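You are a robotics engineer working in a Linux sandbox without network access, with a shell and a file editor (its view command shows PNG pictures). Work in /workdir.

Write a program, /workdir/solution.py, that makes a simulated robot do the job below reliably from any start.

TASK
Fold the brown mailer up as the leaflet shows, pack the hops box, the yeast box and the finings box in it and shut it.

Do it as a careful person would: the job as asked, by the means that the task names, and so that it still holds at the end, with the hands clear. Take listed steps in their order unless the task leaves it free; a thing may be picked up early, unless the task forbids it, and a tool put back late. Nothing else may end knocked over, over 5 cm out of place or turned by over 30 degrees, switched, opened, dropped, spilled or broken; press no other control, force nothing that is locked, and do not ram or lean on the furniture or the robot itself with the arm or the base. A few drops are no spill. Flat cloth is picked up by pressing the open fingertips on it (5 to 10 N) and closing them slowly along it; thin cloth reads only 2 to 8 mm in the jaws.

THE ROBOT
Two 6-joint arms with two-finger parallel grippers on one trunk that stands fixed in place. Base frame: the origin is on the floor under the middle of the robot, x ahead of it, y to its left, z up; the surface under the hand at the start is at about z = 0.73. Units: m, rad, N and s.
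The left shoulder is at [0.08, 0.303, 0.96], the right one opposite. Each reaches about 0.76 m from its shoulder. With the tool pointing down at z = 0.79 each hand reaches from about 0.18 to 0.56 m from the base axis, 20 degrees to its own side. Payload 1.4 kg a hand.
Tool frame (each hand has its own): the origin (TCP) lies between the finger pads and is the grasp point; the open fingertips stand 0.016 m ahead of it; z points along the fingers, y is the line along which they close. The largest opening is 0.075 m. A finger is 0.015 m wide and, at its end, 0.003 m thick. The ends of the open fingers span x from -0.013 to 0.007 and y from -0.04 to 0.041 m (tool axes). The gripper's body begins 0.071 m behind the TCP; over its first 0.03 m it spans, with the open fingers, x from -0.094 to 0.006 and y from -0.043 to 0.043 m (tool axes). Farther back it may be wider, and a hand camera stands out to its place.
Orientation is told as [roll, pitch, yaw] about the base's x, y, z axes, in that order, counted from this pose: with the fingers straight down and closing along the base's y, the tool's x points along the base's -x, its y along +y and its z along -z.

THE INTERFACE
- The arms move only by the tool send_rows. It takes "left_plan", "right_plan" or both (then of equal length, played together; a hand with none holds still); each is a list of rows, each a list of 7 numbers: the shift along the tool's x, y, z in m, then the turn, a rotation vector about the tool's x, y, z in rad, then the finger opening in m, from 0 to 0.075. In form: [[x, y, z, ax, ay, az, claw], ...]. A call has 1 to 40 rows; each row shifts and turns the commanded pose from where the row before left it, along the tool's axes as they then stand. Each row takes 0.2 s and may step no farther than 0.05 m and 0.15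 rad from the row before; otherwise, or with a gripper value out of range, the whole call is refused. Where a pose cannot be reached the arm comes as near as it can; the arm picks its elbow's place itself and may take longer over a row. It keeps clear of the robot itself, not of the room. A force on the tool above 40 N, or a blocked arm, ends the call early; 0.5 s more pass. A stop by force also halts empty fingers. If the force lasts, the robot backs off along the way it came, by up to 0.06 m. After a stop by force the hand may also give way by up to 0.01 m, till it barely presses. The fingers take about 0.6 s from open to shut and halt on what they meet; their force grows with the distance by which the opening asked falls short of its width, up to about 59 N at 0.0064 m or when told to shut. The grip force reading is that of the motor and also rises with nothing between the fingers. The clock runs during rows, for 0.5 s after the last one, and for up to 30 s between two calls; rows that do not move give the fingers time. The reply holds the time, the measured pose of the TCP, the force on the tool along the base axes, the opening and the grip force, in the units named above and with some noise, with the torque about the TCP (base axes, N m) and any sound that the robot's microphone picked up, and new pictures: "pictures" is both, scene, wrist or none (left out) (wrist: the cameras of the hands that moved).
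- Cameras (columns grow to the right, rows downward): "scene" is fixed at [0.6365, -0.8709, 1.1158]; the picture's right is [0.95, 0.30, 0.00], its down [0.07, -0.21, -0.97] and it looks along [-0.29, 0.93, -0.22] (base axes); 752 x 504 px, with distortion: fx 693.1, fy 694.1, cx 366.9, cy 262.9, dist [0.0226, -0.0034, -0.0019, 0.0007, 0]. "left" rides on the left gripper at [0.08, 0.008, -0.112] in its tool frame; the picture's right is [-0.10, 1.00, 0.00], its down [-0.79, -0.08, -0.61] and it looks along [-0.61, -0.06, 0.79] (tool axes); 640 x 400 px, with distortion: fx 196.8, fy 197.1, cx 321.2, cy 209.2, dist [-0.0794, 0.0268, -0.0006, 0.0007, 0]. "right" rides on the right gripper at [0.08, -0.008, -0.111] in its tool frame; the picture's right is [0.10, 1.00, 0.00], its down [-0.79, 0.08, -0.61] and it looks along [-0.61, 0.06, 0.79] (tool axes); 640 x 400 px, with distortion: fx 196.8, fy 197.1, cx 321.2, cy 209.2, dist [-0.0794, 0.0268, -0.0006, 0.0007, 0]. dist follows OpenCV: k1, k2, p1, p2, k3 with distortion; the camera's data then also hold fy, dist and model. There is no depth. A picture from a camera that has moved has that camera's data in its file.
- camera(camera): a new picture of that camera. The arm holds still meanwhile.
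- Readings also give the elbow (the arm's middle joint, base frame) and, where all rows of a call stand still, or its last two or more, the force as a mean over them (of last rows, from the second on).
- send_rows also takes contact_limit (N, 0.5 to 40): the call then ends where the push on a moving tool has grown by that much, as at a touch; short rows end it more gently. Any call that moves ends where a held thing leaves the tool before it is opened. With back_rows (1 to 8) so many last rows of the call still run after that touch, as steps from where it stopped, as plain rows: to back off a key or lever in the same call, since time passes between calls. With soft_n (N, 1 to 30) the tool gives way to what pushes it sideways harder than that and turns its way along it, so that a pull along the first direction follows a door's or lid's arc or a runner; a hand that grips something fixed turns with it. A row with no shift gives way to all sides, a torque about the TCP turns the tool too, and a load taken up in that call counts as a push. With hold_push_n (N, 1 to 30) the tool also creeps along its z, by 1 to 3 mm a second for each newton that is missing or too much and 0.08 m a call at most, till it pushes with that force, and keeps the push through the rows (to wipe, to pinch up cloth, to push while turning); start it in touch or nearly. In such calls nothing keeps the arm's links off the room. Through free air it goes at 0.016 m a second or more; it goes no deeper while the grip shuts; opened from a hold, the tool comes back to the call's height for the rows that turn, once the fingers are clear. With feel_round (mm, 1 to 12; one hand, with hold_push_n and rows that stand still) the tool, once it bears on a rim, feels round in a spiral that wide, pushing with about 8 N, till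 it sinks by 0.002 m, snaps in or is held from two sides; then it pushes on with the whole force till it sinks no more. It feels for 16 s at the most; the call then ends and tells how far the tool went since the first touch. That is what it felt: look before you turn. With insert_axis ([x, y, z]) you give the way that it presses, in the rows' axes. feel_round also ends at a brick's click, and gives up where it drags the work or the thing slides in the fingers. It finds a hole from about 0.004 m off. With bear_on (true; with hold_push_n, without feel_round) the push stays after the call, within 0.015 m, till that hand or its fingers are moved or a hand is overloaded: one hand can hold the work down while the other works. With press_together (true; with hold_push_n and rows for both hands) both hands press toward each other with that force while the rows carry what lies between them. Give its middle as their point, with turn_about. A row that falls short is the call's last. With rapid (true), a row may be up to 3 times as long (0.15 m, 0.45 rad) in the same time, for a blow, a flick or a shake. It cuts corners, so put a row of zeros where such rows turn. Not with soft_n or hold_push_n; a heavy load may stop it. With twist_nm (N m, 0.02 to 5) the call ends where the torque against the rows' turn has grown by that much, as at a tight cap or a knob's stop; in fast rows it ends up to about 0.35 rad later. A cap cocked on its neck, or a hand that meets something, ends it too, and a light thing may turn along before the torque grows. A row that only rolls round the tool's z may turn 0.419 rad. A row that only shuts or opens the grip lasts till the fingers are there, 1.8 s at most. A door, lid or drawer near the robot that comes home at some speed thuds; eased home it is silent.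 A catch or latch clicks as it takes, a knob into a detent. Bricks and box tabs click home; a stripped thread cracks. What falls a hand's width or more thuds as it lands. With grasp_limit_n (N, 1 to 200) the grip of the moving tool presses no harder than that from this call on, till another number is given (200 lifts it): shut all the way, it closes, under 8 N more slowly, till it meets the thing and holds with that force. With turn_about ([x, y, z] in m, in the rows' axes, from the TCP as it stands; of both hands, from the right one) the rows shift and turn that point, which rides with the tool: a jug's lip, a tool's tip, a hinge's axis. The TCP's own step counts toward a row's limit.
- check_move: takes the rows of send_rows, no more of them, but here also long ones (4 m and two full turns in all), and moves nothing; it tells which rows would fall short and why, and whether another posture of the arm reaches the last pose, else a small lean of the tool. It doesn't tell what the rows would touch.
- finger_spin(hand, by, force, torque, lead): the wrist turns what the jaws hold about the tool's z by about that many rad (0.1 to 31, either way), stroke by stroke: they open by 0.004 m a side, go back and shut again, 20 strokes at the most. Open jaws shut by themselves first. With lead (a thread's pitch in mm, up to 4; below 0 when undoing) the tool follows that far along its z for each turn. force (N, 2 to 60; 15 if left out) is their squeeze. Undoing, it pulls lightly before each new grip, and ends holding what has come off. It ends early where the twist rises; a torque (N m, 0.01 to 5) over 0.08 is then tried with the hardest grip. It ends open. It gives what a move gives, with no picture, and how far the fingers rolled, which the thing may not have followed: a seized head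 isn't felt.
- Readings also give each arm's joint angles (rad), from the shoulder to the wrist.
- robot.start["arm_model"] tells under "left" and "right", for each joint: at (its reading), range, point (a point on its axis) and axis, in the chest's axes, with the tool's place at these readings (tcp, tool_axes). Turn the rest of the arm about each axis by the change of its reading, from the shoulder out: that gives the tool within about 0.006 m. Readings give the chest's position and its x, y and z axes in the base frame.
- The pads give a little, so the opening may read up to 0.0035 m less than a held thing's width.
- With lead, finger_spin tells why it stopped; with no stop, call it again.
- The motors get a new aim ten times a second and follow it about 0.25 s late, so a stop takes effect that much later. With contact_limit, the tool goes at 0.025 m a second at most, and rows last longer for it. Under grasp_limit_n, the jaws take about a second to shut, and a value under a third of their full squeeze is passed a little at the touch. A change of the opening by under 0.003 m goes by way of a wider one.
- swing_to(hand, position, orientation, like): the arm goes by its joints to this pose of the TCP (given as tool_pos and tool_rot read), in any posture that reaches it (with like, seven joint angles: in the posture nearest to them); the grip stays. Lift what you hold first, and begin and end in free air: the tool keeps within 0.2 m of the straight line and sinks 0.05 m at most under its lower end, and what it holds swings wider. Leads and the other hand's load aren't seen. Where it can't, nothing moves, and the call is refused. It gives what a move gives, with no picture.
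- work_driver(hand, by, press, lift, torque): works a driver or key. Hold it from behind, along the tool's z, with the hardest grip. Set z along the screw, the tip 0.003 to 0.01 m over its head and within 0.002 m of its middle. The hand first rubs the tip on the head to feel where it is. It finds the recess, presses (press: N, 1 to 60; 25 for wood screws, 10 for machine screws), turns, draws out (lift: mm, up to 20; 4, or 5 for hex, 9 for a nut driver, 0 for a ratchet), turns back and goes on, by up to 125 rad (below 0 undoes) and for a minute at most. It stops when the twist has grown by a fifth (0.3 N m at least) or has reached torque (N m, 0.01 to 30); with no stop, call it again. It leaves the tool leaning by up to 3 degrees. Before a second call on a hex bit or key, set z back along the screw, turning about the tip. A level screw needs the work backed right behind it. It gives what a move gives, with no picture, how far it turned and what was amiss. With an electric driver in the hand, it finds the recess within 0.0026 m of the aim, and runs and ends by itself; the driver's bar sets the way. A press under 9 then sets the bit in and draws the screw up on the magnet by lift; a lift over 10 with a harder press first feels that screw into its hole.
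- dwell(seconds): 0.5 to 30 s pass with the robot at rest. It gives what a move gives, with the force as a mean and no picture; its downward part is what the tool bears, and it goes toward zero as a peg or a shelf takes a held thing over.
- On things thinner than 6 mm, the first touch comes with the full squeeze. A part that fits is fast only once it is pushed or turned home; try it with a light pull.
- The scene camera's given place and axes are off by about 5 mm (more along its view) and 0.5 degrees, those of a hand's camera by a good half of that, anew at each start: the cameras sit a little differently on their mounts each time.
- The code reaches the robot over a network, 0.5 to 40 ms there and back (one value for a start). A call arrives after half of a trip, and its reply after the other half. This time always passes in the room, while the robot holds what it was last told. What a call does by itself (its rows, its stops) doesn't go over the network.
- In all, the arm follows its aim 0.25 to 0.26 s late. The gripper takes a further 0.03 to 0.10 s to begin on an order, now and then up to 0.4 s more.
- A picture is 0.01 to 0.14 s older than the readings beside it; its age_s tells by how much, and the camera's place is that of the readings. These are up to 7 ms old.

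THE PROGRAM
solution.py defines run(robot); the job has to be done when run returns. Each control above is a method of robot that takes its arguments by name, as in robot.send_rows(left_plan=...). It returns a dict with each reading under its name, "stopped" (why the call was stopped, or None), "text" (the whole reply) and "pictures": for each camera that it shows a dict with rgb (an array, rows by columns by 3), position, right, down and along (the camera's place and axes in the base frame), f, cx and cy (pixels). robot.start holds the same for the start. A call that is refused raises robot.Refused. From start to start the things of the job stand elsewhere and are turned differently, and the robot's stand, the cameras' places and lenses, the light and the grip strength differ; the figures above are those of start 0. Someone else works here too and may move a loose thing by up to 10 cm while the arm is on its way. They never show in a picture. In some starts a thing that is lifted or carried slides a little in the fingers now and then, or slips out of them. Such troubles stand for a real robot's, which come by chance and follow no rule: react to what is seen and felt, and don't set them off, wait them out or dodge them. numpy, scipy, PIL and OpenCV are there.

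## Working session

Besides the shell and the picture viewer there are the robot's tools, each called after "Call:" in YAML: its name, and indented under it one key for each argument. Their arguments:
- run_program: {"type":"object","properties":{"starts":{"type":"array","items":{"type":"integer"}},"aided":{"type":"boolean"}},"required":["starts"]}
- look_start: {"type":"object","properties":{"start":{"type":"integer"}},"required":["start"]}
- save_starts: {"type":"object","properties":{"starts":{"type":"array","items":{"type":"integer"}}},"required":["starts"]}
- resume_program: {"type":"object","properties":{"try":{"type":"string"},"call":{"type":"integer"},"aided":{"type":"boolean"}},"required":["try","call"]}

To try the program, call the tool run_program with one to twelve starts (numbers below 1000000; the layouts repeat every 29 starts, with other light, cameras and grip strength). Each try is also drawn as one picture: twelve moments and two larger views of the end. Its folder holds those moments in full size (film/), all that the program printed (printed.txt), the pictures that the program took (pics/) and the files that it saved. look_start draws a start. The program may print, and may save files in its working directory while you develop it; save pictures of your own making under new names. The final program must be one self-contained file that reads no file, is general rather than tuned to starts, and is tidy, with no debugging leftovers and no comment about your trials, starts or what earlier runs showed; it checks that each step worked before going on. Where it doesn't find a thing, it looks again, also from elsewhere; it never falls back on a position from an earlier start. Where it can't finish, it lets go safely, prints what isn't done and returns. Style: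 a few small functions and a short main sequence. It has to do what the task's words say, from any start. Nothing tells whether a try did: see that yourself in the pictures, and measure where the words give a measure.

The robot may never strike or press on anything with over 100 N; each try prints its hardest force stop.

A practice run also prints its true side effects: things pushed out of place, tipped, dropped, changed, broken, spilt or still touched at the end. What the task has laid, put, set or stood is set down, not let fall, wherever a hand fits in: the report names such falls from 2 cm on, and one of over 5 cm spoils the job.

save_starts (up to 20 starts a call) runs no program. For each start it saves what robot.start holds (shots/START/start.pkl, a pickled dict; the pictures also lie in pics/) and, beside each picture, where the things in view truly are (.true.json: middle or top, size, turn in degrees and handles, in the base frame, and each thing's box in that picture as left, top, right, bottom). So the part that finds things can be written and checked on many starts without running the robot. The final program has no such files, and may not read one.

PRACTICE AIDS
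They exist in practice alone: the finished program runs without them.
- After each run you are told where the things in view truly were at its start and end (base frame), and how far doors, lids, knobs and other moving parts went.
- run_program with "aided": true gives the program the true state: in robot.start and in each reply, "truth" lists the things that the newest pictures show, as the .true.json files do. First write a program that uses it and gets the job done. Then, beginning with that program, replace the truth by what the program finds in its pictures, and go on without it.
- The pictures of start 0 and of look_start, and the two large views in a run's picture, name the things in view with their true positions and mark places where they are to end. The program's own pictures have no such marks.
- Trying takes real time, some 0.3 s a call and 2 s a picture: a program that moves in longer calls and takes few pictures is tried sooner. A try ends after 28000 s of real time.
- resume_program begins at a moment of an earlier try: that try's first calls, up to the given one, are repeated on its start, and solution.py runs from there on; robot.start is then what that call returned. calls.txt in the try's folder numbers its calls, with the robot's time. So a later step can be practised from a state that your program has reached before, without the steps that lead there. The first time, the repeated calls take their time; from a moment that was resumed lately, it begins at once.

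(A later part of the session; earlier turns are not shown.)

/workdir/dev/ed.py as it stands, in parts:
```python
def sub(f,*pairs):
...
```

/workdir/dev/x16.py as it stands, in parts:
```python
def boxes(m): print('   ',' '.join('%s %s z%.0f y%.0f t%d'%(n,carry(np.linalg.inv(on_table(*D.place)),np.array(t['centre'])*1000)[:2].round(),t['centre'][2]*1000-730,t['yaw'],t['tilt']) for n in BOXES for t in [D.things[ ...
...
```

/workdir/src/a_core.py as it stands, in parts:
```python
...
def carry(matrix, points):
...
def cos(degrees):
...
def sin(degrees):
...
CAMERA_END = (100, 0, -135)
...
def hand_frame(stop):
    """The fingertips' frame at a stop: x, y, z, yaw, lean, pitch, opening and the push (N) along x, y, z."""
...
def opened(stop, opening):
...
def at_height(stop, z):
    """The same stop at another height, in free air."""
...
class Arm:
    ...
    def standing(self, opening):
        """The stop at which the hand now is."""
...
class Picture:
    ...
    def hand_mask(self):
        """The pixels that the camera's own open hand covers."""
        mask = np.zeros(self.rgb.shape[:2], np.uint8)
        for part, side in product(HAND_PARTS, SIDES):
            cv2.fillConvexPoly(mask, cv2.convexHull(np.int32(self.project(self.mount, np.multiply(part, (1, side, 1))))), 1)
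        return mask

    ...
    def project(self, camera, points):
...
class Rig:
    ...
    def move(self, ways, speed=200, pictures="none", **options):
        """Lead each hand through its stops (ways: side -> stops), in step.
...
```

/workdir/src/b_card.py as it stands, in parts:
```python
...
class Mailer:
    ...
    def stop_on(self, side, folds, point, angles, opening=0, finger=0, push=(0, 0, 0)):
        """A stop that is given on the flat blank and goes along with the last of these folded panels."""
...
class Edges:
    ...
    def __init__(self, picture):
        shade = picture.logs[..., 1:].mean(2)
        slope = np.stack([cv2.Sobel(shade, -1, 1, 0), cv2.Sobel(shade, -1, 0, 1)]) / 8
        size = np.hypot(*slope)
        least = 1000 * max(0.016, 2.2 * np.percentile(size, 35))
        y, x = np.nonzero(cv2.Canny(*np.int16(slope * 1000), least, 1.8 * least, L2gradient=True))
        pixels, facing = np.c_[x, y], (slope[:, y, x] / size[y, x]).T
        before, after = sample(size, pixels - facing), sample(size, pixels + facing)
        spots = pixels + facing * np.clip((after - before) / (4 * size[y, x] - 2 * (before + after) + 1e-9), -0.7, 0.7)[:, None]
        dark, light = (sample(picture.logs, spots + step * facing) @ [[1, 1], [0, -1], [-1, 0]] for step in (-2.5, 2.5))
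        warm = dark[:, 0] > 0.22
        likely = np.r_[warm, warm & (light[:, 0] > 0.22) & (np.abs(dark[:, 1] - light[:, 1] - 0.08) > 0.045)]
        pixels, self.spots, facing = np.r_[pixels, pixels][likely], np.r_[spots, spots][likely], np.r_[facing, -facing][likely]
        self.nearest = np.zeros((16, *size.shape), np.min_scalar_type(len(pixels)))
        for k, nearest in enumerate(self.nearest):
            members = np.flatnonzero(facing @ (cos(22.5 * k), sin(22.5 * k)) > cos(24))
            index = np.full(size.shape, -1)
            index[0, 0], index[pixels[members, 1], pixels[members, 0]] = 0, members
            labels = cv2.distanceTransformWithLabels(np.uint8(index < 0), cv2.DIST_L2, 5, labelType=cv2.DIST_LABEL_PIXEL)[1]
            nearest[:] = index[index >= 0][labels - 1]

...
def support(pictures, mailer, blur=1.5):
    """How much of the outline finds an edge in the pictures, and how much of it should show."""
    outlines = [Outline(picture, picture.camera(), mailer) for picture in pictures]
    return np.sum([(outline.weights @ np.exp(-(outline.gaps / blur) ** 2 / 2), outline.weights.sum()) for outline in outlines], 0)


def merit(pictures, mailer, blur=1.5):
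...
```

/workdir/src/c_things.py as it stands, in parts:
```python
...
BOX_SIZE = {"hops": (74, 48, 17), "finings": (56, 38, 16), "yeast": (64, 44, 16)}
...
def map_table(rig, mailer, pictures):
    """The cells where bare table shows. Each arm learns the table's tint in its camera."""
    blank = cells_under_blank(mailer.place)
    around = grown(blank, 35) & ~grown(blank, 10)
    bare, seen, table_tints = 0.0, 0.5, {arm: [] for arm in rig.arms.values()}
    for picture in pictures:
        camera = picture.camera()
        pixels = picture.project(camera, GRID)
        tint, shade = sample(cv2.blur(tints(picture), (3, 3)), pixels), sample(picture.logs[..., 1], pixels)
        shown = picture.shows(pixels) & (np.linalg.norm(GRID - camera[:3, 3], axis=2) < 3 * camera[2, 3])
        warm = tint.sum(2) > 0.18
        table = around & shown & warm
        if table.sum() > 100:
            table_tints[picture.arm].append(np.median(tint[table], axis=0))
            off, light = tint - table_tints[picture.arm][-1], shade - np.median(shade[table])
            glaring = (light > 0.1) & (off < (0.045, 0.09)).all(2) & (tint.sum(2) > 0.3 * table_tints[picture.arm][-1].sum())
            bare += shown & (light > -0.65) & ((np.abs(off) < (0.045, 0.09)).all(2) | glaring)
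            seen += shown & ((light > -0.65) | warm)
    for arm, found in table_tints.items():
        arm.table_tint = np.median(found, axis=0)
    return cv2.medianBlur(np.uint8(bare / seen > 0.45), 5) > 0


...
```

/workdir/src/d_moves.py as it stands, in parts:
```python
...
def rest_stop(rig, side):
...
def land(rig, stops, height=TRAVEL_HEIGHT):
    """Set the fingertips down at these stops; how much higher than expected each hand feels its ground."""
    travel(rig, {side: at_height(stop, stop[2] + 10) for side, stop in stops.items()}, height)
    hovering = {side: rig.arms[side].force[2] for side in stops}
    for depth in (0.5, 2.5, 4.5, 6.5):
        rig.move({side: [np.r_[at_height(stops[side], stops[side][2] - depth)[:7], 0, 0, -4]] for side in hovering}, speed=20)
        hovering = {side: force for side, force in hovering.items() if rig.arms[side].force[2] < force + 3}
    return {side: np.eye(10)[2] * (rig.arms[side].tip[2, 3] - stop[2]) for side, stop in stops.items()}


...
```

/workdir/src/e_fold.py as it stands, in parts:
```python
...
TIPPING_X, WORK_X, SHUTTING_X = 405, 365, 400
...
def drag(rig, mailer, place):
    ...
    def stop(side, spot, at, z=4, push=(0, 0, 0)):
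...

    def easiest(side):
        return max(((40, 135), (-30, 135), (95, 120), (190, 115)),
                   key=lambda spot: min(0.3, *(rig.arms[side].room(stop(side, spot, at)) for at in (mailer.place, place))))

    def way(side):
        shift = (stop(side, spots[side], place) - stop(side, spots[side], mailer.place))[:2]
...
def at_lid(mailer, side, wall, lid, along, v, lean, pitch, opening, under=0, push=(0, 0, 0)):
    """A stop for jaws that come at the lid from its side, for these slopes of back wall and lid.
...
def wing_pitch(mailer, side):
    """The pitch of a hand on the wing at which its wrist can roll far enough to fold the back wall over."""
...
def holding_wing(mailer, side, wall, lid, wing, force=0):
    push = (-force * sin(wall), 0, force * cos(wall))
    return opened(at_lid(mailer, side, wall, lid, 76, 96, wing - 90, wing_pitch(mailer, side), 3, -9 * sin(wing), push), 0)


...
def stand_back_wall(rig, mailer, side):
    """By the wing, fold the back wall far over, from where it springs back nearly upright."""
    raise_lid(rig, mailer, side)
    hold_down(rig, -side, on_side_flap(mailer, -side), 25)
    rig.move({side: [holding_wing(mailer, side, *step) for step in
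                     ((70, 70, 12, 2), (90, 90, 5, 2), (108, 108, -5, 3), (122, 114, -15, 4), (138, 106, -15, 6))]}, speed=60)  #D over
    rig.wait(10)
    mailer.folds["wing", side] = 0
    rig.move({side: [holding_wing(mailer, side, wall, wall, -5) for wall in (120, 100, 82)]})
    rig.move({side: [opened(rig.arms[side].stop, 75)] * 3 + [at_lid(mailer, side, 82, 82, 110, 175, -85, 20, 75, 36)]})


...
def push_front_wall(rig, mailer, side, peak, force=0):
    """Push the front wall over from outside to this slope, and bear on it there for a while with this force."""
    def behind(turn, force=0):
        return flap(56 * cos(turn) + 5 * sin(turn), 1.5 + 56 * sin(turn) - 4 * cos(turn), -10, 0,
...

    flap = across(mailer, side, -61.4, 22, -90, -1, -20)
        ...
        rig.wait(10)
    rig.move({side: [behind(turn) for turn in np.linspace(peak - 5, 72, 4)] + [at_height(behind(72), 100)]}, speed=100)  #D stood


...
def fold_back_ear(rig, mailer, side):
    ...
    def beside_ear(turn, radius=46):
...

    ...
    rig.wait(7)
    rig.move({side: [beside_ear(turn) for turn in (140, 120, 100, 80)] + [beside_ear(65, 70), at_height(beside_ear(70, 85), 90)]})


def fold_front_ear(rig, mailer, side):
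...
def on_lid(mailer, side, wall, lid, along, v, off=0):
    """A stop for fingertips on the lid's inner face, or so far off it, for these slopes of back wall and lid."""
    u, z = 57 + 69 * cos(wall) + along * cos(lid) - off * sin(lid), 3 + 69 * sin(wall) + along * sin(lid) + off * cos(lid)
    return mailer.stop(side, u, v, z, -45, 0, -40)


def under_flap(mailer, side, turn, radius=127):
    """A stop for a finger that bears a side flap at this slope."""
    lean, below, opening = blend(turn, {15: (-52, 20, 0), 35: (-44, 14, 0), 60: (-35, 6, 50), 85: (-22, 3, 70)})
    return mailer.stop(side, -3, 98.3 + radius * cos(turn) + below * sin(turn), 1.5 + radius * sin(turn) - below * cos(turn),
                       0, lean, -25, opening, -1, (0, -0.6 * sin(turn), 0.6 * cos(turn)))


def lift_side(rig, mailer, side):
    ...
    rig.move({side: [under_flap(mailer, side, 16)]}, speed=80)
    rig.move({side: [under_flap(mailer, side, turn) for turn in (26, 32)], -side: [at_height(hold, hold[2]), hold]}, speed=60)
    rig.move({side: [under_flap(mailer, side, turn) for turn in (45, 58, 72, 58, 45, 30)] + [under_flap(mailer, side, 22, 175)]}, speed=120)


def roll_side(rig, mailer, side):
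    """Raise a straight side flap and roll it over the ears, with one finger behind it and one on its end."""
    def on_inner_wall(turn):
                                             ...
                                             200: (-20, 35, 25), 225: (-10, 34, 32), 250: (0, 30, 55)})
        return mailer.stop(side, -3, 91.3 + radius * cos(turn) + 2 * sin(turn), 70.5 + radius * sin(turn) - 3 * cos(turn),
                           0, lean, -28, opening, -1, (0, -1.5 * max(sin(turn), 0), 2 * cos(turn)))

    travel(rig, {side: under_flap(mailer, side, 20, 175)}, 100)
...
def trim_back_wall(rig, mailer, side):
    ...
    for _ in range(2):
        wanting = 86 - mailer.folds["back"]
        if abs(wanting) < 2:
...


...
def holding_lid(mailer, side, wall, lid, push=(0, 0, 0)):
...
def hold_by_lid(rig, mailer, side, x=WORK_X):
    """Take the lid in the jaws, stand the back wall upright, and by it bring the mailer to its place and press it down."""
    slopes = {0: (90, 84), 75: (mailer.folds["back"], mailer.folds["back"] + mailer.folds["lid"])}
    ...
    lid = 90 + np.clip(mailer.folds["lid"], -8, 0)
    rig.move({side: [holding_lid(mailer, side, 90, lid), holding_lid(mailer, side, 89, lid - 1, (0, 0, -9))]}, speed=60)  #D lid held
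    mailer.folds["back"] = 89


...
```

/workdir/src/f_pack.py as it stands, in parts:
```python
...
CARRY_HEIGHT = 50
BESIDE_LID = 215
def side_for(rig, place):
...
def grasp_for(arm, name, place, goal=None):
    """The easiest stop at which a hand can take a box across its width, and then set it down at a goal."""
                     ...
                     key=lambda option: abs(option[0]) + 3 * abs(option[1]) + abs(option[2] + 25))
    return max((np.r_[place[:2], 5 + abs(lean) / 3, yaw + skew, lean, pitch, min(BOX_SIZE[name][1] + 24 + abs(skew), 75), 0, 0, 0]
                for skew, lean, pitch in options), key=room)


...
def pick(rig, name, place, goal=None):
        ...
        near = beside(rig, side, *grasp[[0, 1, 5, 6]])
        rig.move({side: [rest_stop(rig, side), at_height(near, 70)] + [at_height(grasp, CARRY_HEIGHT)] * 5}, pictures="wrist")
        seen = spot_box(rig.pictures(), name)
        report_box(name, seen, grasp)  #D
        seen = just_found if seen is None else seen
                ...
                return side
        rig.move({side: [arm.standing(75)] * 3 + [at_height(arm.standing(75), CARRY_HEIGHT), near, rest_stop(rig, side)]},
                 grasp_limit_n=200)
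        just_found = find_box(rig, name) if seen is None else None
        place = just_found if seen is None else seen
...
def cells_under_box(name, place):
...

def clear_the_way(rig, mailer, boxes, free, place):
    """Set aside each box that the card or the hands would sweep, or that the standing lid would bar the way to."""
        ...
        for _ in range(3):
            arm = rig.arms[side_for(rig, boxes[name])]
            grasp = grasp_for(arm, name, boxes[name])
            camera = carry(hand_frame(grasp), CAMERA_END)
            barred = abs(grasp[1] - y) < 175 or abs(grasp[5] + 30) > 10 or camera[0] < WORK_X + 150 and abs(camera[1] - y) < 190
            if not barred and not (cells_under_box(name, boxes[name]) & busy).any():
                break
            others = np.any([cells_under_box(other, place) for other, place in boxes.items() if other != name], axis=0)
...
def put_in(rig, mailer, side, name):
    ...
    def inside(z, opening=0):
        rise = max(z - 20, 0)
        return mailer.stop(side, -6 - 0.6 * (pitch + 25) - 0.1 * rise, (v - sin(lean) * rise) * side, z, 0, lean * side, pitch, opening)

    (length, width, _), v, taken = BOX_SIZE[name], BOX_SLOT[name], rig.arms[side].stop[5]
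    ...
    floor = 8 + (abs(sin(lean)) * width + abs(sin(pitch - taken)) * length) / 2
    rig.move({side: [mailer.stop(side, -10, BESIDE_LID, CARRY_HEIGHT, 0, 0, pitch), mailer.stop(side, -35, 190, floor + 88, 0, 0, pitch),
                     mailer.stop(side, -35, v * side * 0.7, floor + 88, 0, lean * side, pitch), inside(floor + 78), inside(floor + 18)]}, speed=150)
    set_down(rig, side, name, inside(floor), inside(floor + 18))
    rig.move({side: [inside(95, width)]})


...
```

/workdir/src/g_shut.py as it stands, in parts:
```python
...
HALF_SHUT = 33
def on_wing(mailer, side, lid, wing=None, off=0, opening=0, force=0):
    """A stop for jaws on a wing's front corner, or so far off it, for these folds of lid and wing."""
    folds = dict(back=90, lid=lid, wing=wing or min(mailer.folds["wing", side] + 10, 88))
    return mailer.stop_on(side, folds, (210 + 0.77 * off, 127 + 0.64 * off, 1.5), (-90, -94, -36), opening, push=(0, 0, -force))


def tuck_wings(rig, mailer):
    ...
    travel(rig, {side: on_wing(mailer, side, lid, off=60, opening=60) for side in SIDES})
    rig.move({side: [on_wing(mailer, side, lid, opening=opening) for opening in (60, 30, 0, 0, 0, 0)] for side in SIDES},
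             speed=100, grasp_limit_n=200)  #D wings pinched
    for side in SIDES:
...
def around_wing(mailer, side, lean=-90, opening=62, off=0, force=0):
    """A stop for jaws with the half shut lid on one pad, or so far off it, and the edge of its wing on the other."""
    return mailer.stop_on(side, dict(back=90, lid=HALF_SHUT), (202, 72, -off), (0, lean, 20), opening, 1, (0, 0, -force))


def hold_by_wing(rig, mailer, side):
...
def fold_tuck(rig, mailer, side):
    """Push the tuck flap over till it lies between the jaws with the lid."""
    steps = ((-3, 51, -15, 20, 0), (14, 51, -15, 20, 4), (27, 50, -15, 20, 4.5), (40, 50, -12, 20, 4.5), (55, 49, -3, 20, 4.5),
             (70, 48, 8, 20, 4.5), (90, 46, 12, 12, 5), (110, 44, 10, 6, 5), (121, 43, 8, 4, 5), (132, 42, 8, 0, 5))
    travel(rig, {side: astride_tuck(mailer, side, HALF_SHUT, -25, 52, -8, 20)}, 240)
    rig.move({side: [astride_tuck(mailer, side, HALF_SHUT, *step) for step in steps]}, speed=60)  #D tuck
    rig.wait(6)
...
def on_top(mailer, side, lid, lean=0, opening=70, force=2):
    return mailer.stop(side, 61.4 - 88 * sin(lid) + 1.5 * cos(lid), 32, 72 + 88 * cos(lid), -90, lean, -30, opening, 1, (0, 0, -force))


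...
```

```bash
cd /workdir/dev && cat > tidy1.py <<'EOF'
from ed import sub, func
sub('src/a_core.py',
'''            cv2.fillConvexPoly(mask, cv2.convexHull(np.int32(self.project(self.mount, np.multiply(part, (1, side, 1))))), 1)
''','''            corners = self.project(self.mount, np.multiply(part, (1, side, 1)))
            cv2.fillConvexPoly(mask, cv2.convexHull(np.int32(corners)), 1)
''')
sub('src/b_card.py',
'''        spots = pixels + facing * np.clip((after - before) / (4 * size[y, x] - 2 * (before + after) + 1e-9), -0.7, 0.7)[:, None]
''','''        peak = np.clip((after - before) / (4 * size[y, x] - 2 * (before + after) + 1e-9), -0.7, 0.7)
        spots = pixels + facing * peak[:, None]
''',
'''        pixels, self.spots, facing = np.r_[pixels, pixels][likely], np.r_[spots, spots][likely], np.r_[facing, -facing][likely]
''','''        pixels, facing = np.r_[pixels, pixels][likely], np.r_[facing, -facing][likely]
        self.spots = np.r_[spots, spots][likely]
''',
'''            labels = cv2.distanceTransformWithLabels(np.uint8(index < 0), cv2.DIST_L2, 5, labelType=cv2.DIST_LABEL_PIXEL)[1]
''','''            _, labels = cv2.distanceTransformWithLabels(np.uint8(index < 0), cv2.DIST_L2, 5,
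                                                        labelType=cv2.DIST_LABEL_PIXEL)
''',
'''    return np.sum([(outline.weights @ np.exp(-(outline.gaps / blur) ** 2 / 2), outline.weights.sum()) for outline in outlines], 0)
''','''    return np.sum([(outline.weights @ np.exp(-(outline.gaps / blur) ** 2 / 2), outline.weights.sum())
                   for outline in outlines], 0)
''')
sub('src/c_things.py',
'''            table_tints[picture.arm].append(np.median(tint[table], axis=0))
            off, light = tint - table_tints[picture.arm][-1], shade - np.median(shade[table])
            glaring = (light > 0.1) & (off < (0.045, 0.09)).all(2) & (tint.sum(2) > 0.3 * table_tints[picture.arm][-1].sum())
''','''            usual = np.median(tint[table], axis=0)
            table_tints[picture.arm].append(usual)
            off, light = tint - usual, shade - np.median(shade[table])
            glaring = (light > 0.1) & (off < (0.045, 0.09)).all(2) & (tint.sum(2) > 0.3 * usual.sum())
''')
sub('src/d_moves.py',
'''        rig.move({side: [np.r_[at_height(stops[side], stops[side][2] - depth)[:7], 0, 0, -4]] for side in hovering}, speed=20)
''','''        rig.move({side: [np.r_[at_height(stops[side], stops[side][2] - depth)[:7], 0, 0, -4]] for side in hovering},
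                 speed=20)
''')
sub('src/e_fold.py',
'''    def easiest(side):
        return max(((40, 135), (-30, 135), (95, 120), (190, 115)),
                   key=lambda spot: min(0.3, *(rig.arms[side].room(stop(side, spot, at)) for at in (mailer.place, place))))
''','''    def easiest(side):
        room = rig.arms[side].room
        return max(((40, 135), (-30, 135), (95, 120), (190, 115)),
                   key=lambda spot: min(0.3, room(stop(side, spot, mailer.place)), room(stop(side, spot, place))))
''',
'''    return opened(at_lid(mailer, side, wall, lid, 76, 96, wing - 90, wing_pitch(mailer, side), 3, -9 * sin(wing), push), 0)
''','''    pitch = wing_pitch(mailer, side)
    return opened(at_lid(mailer, side, wall, lid, 76, 96, wing - 90, pitch, 3, -9 * sin(wing), push), 0)
''',
'''    rig.move({side: [holding_wing(mailer, side, *step) for step in
                     ((70, 70, 12, 2), (90, 90, 5, 2), (108, 108, -5, 3), (122, 114, -15, 4), (138, 106, -15, 6))]}, speed=60)  #D over
''','''    steps = ((70, 70, 12, 2), (90, 90, 5, 2), (108, 108, -5, 3), (122, 114, -15, 4), (138, 106, -15, 6))
    rig.move({side: [holding_wing(mailer, side, *step) for step in steps]}, speed=60)  #D over
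''',
'''    rig.move({side: [behind(turn) for turn in np.linspace(peak - 5, 72, 4)] + [at_height(behind(72), 100)]}, speed=100)  #D stood
''','''    rig.move({side: [behind(turn) for turn in np.linspace(peak - 5, 72, 4)] + [at_height(behind(72), 100)]}, speed=100)  #D stood
''',
'''    rig.move({side: [beside_ear(turn) for turn in (140, 120, 100, 80)] + [beside_ear(65, 70), at_height(beside_ear(70, 85), 90)]})
''','''    rig.move({side: [beside_ear(turn) for turn in (140, 120, 100, 80)]
              + [beside_ear(65, 70), at_height(beside_ear(70, 85), 90)]})
''',
'''    u, z = 57 + 69 * cos(wall) + along * cos(lid) - off * sin(lid), 3 + 69 * sin(wall) + along * sin(lid) + off * cos(lid)
''','''    u = 57 + 69 * cos(wall) + along * cos(lid) - off * sin(lid)
    z = 3 + 69 * sin(wall) + along * sin(lid) + off * cos(lid)
''',
'''    return mailer.stop(side, -3, 98.3 + radius * cos(turn) + below * sin(turn), 1.5 + radius * sin(turn) - below * cos(turn),
                       0, lean, -25, opening, -1, (0, -0.6 * sin(turn), 0.6 * cos(turn)))
''','''    v, z = 98.3 + radius * cos(turn) + below * sin(turn), 1.5 + radius * sin(turn) - below * cos(turn)
    return mailer.stop(side, -3, v, z, 0, lean, -25, opening, -1, (0, -0.6 * sin(turn), 0.6 * cos(turn)))
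''',
'''    rig.move({side: [under_flap(mailer, side, turn) for turn in (26, 32)], -side: [at_height(hold, hold[2]), hold]}, speed=60)
    rig.move({side: [under_flap(mailer, side, turn) for turn in (45, 58, 72, 58, 45, 30)] + [under_flap(mailer, side, 22, 175)]}, speed=120)
''','''    rig.move({side: [under_flap(mailer, side, turn) for turn in (26, 32)],
              -side: [at_height(hold, hold[2]), hold]}, speed=60)
    rig.move({side: [under_flap(mailer, side, turn) for turn in (45, 58, 72, 58, 45, 30)]
              + [under_flap(mailer, side, 22, 175)]}, speed=120)
''',
'''        return mailer.stop(side, -3, 91.3 + radius * cos(turn) + 2 * sin(turn), 70.5 + radius * sin(turn) - 3 * cos(turn),
                           0, lean, -28, opening, -1, (0, -1.5 * max(sin(turn), 0), 2 * cos(turn)))
''','''        v, z = 91.3 + radius * cos(turn) + 2 * sin(turn), 70.5 + radius * sin(turn) - 3 * cos(turn)
        return mailer.stop(side, -3, v, z, 0, lean, -28, opening, -1, (0, -1.5 * max(sin(turn), 0), 2 * cos(turn)))
''',
'''"""Take the lid in the jaws, stand the back wall upright, and by it bring the mailer to its place and press it down."""''',
'''"""Take the lid in the jaws; by it stand the back wall upright, bring the mailer to its place and press it down."""''',
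'''    rig.move({side: [holding_lid(mailer, side, 90, lid), holding_lid(mailer, side, 89, lid - 1, (0, 0, -9))]}, speed=60)  #D lid held
''','''    rig.move({side: [holding_lid(mailer, side, 90, lid), holding_lid(mailer, side, 89, lid - 1, (0, 0, -9))]}, speed=60)  #D lid held
''',
'wanting = 86 - mailer','wanting = 85.7 - mailer')
sub('src/f_pack.py',
'''    return max((np.r_[place[:2], 5 + abs(lean) / 3, yaw + skew, lean, pitch, min(BOX_SIZE[name][1] + 24 + abs(skew), 75), 0, 0, 0]
                for skew, lean, pitch in options), key=room)
''','''    opening = BOX_SIZE[name][1] + 24
    return max((np.r_[place[:2], 5 + abs(lean) / 3, yaw + skew, lean, pitch, min(opening + abs(skew), 75), 0, 0, 0]
                for skew, lean, pitch in options), key=room)
''',
'''        rig.move({side: [rest_stop(rig, side), at_height(near, 70)] + [at_height(grasp, CARRY_HEIGHT)] * 5}, pictures="wrist")
''','''        rig.move({side: [rest_stop(rig, side), at_height(near, 70)] + [at_height(grasp, CARRY_HEIGHT)] * 5},
                 pictures="wrist")
''',
'''        rig.move({side: [arm.standing(75)] * 3 + [at_height(arm.standing(75), CARRY_HEIGHT), near, rest_stop(rig, side)]},
                 grasp_limit_n=200)
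''','''        here = arm.standing(75)
        rig.move({side: [here] * 3 + [at_height(here, CARRY_HEIGHT), near, rest_stop(rig, side)]}, grasp_limit_n=200)
''',
'''def clear_the_way(rig''','''def barred(rig, name, place):
    """Whether the standing lid would be in the way of the hand that takes a box at a place, or the grasp awkward."""
    grasp = grasp_for(rig.arms[side_for(rig, place)], name, place)
    x, y, _ = carry(hand_frame(grasp), CAMERA_END)
    return abs(grasp[1] - rig.lane) < 175 or abs(grasp[5] + 30) > 10 or x < WORK_X + 150 and abs(y - rig.lane) < 190


def clear_the_way(rig''',
'''            arm = rig.arms[side_for(rig, boxes[name])]
            grasp = grasp_for(arm, name, boxes[name])
            camera = carry(hand_frame(grasp), CAMERA_END)
            barred = abs(grasp[1] - y) < 175 or abs(grasp[5] + 30) > 10 or camera[0] < WORK_X + 150 and abs(camera[1] - y) < 190
            if not barred and not (cells_under_box(name, boxes[name]) & busy).any():
''','''            if not barred(rig, name, boxes[name]) and not (cells_under_box(name, boxes[name]) & busy).any():
''',
'''        return mailer.stop(side, -6 - 0.6 * (pitch + 25) - 0.1 * rise, (v - sin(lean) * rise) * side, z, 0, lean * side, pitch, opening)
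''','''        u = -6 - 0.6 * (pitch + 25) - 0.1 * rise
        return mailer.stop(side, u, (v - sin(lean) * rise) * side, z, 0, lean * side, pitch, opening)
''',
'''    rig.move({side: [mailer.stop(side, -10, BESIDE_LID, CARRY_HEIGHT, 0, 0, pitch), mailer.stop(side, -35, 190, floor + 88, 0, 0, pitch),
                     mailer.stop(side, -35, v * side * 0.7, floor + 88, 0, lean * side, pitch), inside(floor + 78), inside(floor + 18)]}, speed=150)
''','''    rig.move({side: [mailer.stop(side, -10, BESIDE_LID, CARRY_HEIGHT, 0, 0, pitch),
                     mailer.stop(side, -35, 190, floor + 88, 0, 0, pitch),
                     mailer.stop(side, -35, v * side * 0.7, floor + 88, 0, lean * side, pitch),
                     inside(floor + 78), inside(floor + 18)]}, speed=150)
''')
sub('src/g_shut.py',
'''    return mailer.stop_on(side, folds, (210 + 0.77 * off, 127 + 0.64 * off, 1.5), (-90, -94, -36), opening, push=(0, 0, -force))
''','''    corner = (210 + 0.77 * off, 127 + 0.64 * off, 1.5)
    return mailer.stop_on(side, folds, corner, (-90, -94, -36), opening, push=(0, 0, -force))
''',
'''    rig.move({side: [on_wing(mailer, side, lid, opening=opening) for opening in (60, 30, 0, 0, 0, 0)] for side in SIDES},
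             speed=100''','''    rig.move({side: [on_wing(mailer, side, lid, opening=opening) for opening in (60, 30, 0, 0, 0, 0)]
              for side in SIDES}, speed=100''',
'''    """A stop for jaws with the half shut lid on one pad, or so far off it, and the edge of its wing on the other."""
    return mailer.stop_on(side, dict(back=90, lid=HALF_SHUT), (202, 72, -off), (0, lean, 20), opening, 1, (0, 0, -force))
''','''    """A stop for jaws with the half shut lid on one pad, or so far off it, and the edge of its wing on the other."""
    folds = dict(back=90, lid=HALF_SHUT)
    return mailer.stop_on(side, folds, (202, 72, -off), (0, lean, 20), opening, 1, (0, 0, -force))
''',
'''    steps = ((-3, 51, -15, 20, 0), (14, 51, -15, 20, 4), (27, 50, -15, 20, 4.5), (40, 50, -12, 20, 4.5), (55, 49, -3, 20, 4.5),
             (70, 48, 8, 20, 4.5), (90, 46, 12, 12, 5), (110, 44, 10, 6, 5), (121, 43, 8, 4, 5), (132, 42, 8, 0, 5))
''','''    steps = ((-3, 51, -15, 20, 0), (14, 51, -15, 20, 4), (27, 50, -15, 20, 4.5), (40, 50, -12, 20, 4.5),
             (55, 49, -3, 20, 4.5), (70, 48, 8, 20, 4.5), (90, 46, 12, 12, 5), (110, 44, 10, 6, 5),
             (121, 43, 8, 4, 5), (132, 42, 8, 0, 5))
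''',
'''    return mailer.stop(side, 61.4 - 88 * sin(lid) + 1.5 * cos(lid), 32, 72 + 88 * cos(lid), -90, lean, -30, opening, 1, (0, 0, -force))
''','''    u, z = 61.4 - 88 * sin(lid) + 1.5 * cos(lid), 72 + 88 * cos(lid)
    return mailer.stop(side, u, 32, z, -90, lean, -30, opening, 1, (0, 0, -force))
''')
EOF
python tidy1.py && cd .. && ./final && awk 'length>120 {print FNR": "$0}' solution.py; grep -n "note(\|report\|D\.\|truth" solution.py; python -m pyflakes solution.py 2>&1 | head; cat src/z_dev.py; cat mk; cat dev/x21.py
```

```text
1619 lines; long: 0
651:    return cv2.fillConvexPoly(np.zeros(GRID.shape[:2], np.uint8), hull, 1) > 0
python3.13: No module named pyflakes

# ---- dev
LOCAL=False
import os,pickle,time,traceback,sys,linecache,itertools
np.set_printoptions(precision=1,suppress=True,linewidth=220)
START=int(os.getcwd().split('start')[-1].split('/')[0]) if 'start' in os.getcwd() else -1
RUN=os.path.basename(os.getcwd())
TN={'front wall':'front','back wall':'back','lid':'lid','tuck flap':'tuck'}
for _s in SIDES:
    for _a,_b in (('front ear','front ear'),('back ear','back ear'),('outer wall','outer'),('wall top','top'),('inner wall','inner'),('lid wing','wing')): TN[SIDE_NAME[_s]+' '+_a]=(_b,_s)
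def short(k): return k[:2].upper() if isinstance(k,str) else SIDE_NAME[k[1]][0]+''.join(w[0] for w in k[0].split())
class D:
    log=[];folds=dict.fromkeys(PANELS,0.0);place=np.zeros(3);tilt=0;z=0;n=0;things={};seen=set();G=np.eye(4);m=None;rig=None;probe='scene';boxes={}
def gauged(t,off=0):
    F=D.G@on_table(t['centre'][0]*1000,t['centre'][1]*1000,t['yaw']+off);return np.r_[F[:2,3],np.degrees(np.arctan2(F[1,0],F[0,0]))]
def note(*a):
    a=[x.round().astype(int) if isinstance(x,np.ndarray) else x for x in a]
    print(D.n,*a,**({} if LOCAL else dict(file=open('notes.txt','a'))))
_take=Rig.take
def take(self,reply):
    _take(self,reply);D.n+=1;D.rig=self;D.seen=set()
    if 'truth' in reply and (reply['pictures'] or LOCAL):
        for t in reply['truth']:
            n=t['name'].replace('brown mailer ','');D.things[n]=t;D.seen.add(TN.get(n,n))
            if n in TN: D.folds[TN[n]]=t['now']
            if n=='brown mailer': D.place=gauged(t,90);D.tilt=t['tilt'];D.z=t['centre'][2]*1000-731
    extra=[l for l in reply['text'].split('\n') if l and not l.startswith(('t:','left_','right_','chest','left joints','right joints','stops so far'))]
    if extra: note('  #',' / '.join(extra).replace('approached as far as the arm can: ','')[:200])
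    D.log.append(dict(n=D.n,t=reply['t'],folds=dict(D.folds),place=D.place,tilt=D.tilt,z=D.z,seen=D.seen,pictures=self.pictures(),tips={s:a.tip for s,a in self.arms.items()},stops={s:a.stop for s,a in self.arms.items()},opening={s:a.opening for s,a in self.arms.items()},force={s:reply[a.name+'_ft_force'] for s,a in self.arms.items()},things=dict(D.things)))
Rig.take=take
_move=Rig.move
def move(self,ways,**kw):
    f=sys._getframe(1);line=linecache.getline(f.f_code.co_filename,next(itertools.islice(f.f_code.co_positions(),f.f_lasti//2,None))[1]);tag=line.partition('#D ')[2].strip()
    if tag and D.probe and 'pictures' not in kw: kw['pictures']=D.probe
    _move(self,ways,**kw)
    if tag: show(self,D.m,tag,*[s for s in SIDES if s in ways or self.arms[s].stop[7:].any()])
Rig.move=move
def show(rig,m,tag,*sides):
    M=np.linalg.inv(on_table(*m.place));out=[]
    for s in sides:
        a=rig.arms[s];out.append('%s e%s w%.0f F%.0f g%.0f'%(a.name[0],(M[:3,:3]@(a.tip[:3,3]-a.stop[:3])).round(0).astype(int),a.opening,np.linalg.norm(rig.reply[a.name+'_ft_force']),rig.reply[a.name+'_finger_force']))
    if 'brown mailer' in D.seen: out+=['m',np.r_[carry(M,[*D.place[:2],0])[:2],D.place[2]-m.place[2]]]+(['tilt',D.tilt] if D.tilt else [])
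    note(' ',tag,*out,' '.join('%s=%.0f'%(short(k),v) for k,v in D.folds.items() if k in D.seen and abs(v)>2.5 and not (k[0] in ('front ear','back ear','outer','top','inner') and abs(v-90)<5)))
def report(m,share,ranges):
    D.m=m;D.log[-1]['m']=(m.place,dict(m.folds))
    note('look t%d %.2f'%(D.rig.reply['t'],share),m.place,*(['err',m.place-D.place] if 'brown mailer' in D.seen else []),' '.join('%s %.0f%s'%(short(k),m.folds[k],'(%+.0f)'%(m.folds[k]-D.folds[k]) if k in D.seen and abs(m.folds[k]-D.folds[k])>2.5 else '') for k in ranges))
    if not LOCAL: pickle.dump(({s:a.__dict__ for s,a in D.rig.arms.items()},D.rig.lane,D.G,D.folds,m.__dict__,D.things),open('state_%d.pkl'%D.n,'wb'))
def report_box(name,seen,ref):
    t=D.things.get(name+' box');e=None
    if seen is not None and name+' box' in D.seen: e=seen-gauged(t);e[2]=(e[2]+90)%180-90
    note(name,seen,'err',e,ref[:7])
def restore(robot,run,n):
    import glob
    rig=Rig(robot);m=D.m=Mailer((0,0,0));A,rig.lane,D.G,D.folds,m.__dict__,D.things=pickle.load(open(glob.glob('/workdir/runs/%03d_start%d/state_%d.pkl'%(run,START,n))[0],'rb'))
    for s in SIDES: rig.arms[s].__dict__.update(A[s])
    D.n=n-1;rig.take(robot.start);return rig,m
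_survey=survey
def survey(rig,m):
    P,w=_survey(rig,m);D.m=m
    if 'brown mailer' in D.things: D.G=np.eye(4);D.G=on_table(*m.place)@np.linalg.inv(on_table(*gauged(D.things['brown mailer'],90)));D.place=m.place.copy()
    if D.n<30: pickle.dump(({s:a.trim for s,a in rig.arms.items()},m.place,[freeze(p) for p in P]),open('/workdir/cache/cal2_%d.pkl'%START,'wb'))
    for e in D.log: e['pictures']=[]
    return P,w
def freeze(p): return dict(rgb=p.rgb,lens=p.lens,distortion=p.distortion,mount=p.camera(),name=p.arm.name if p.arm else 'scene')
job=run
def run(robot):
    try: trial(robot)
    except Exception: traceback.print_exc(limit=-2)
    pickle.dump([{**e,'pictures':[freeze(p) for p in e['pictures']]} for e in D.log],open('log.pkl','wb'))
def restore_cal(robot):
    rig=Rig(robot);tr,pl,P=pickle.load(open('/workdir/cache/cal2_%d.pkl'%START,'rb'));m=D.m=Mailer(pl)
    class Frozen(Picture):
        def camera(s): return s.mount
    Q=[]
    for d in P:
        p=Frozen.__new__(Frozen);p.__dict__.update(d,arm=rig.arms[1 if d['name']=='left' else -1]);Q.append(p)
    for s in SIDES: rig.arms[s].trim=tr[s];rig.arms[s].restart(75)
    return rig,m,Q,map_table(rig,m,Q)
#!/bin/bash
cat /workdir/src/[a-z]_*.py /workdir/dev/$1.py > /workdir/solution.py; python -m py_compile /workdir/solution.py
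def trial(robot):
    if not LOCAL: return job(robot)
    rig,m=begin(robot);slide(rig,m,np.array([OPT.get('x1',325),rig.lane,0.]));fold_up(rig,m)
    if OPT.get('boxes'):
        for n in BOX_SLOT: pack(rig,m,n,spot_box(0,n))
    shut(rig,m)
```

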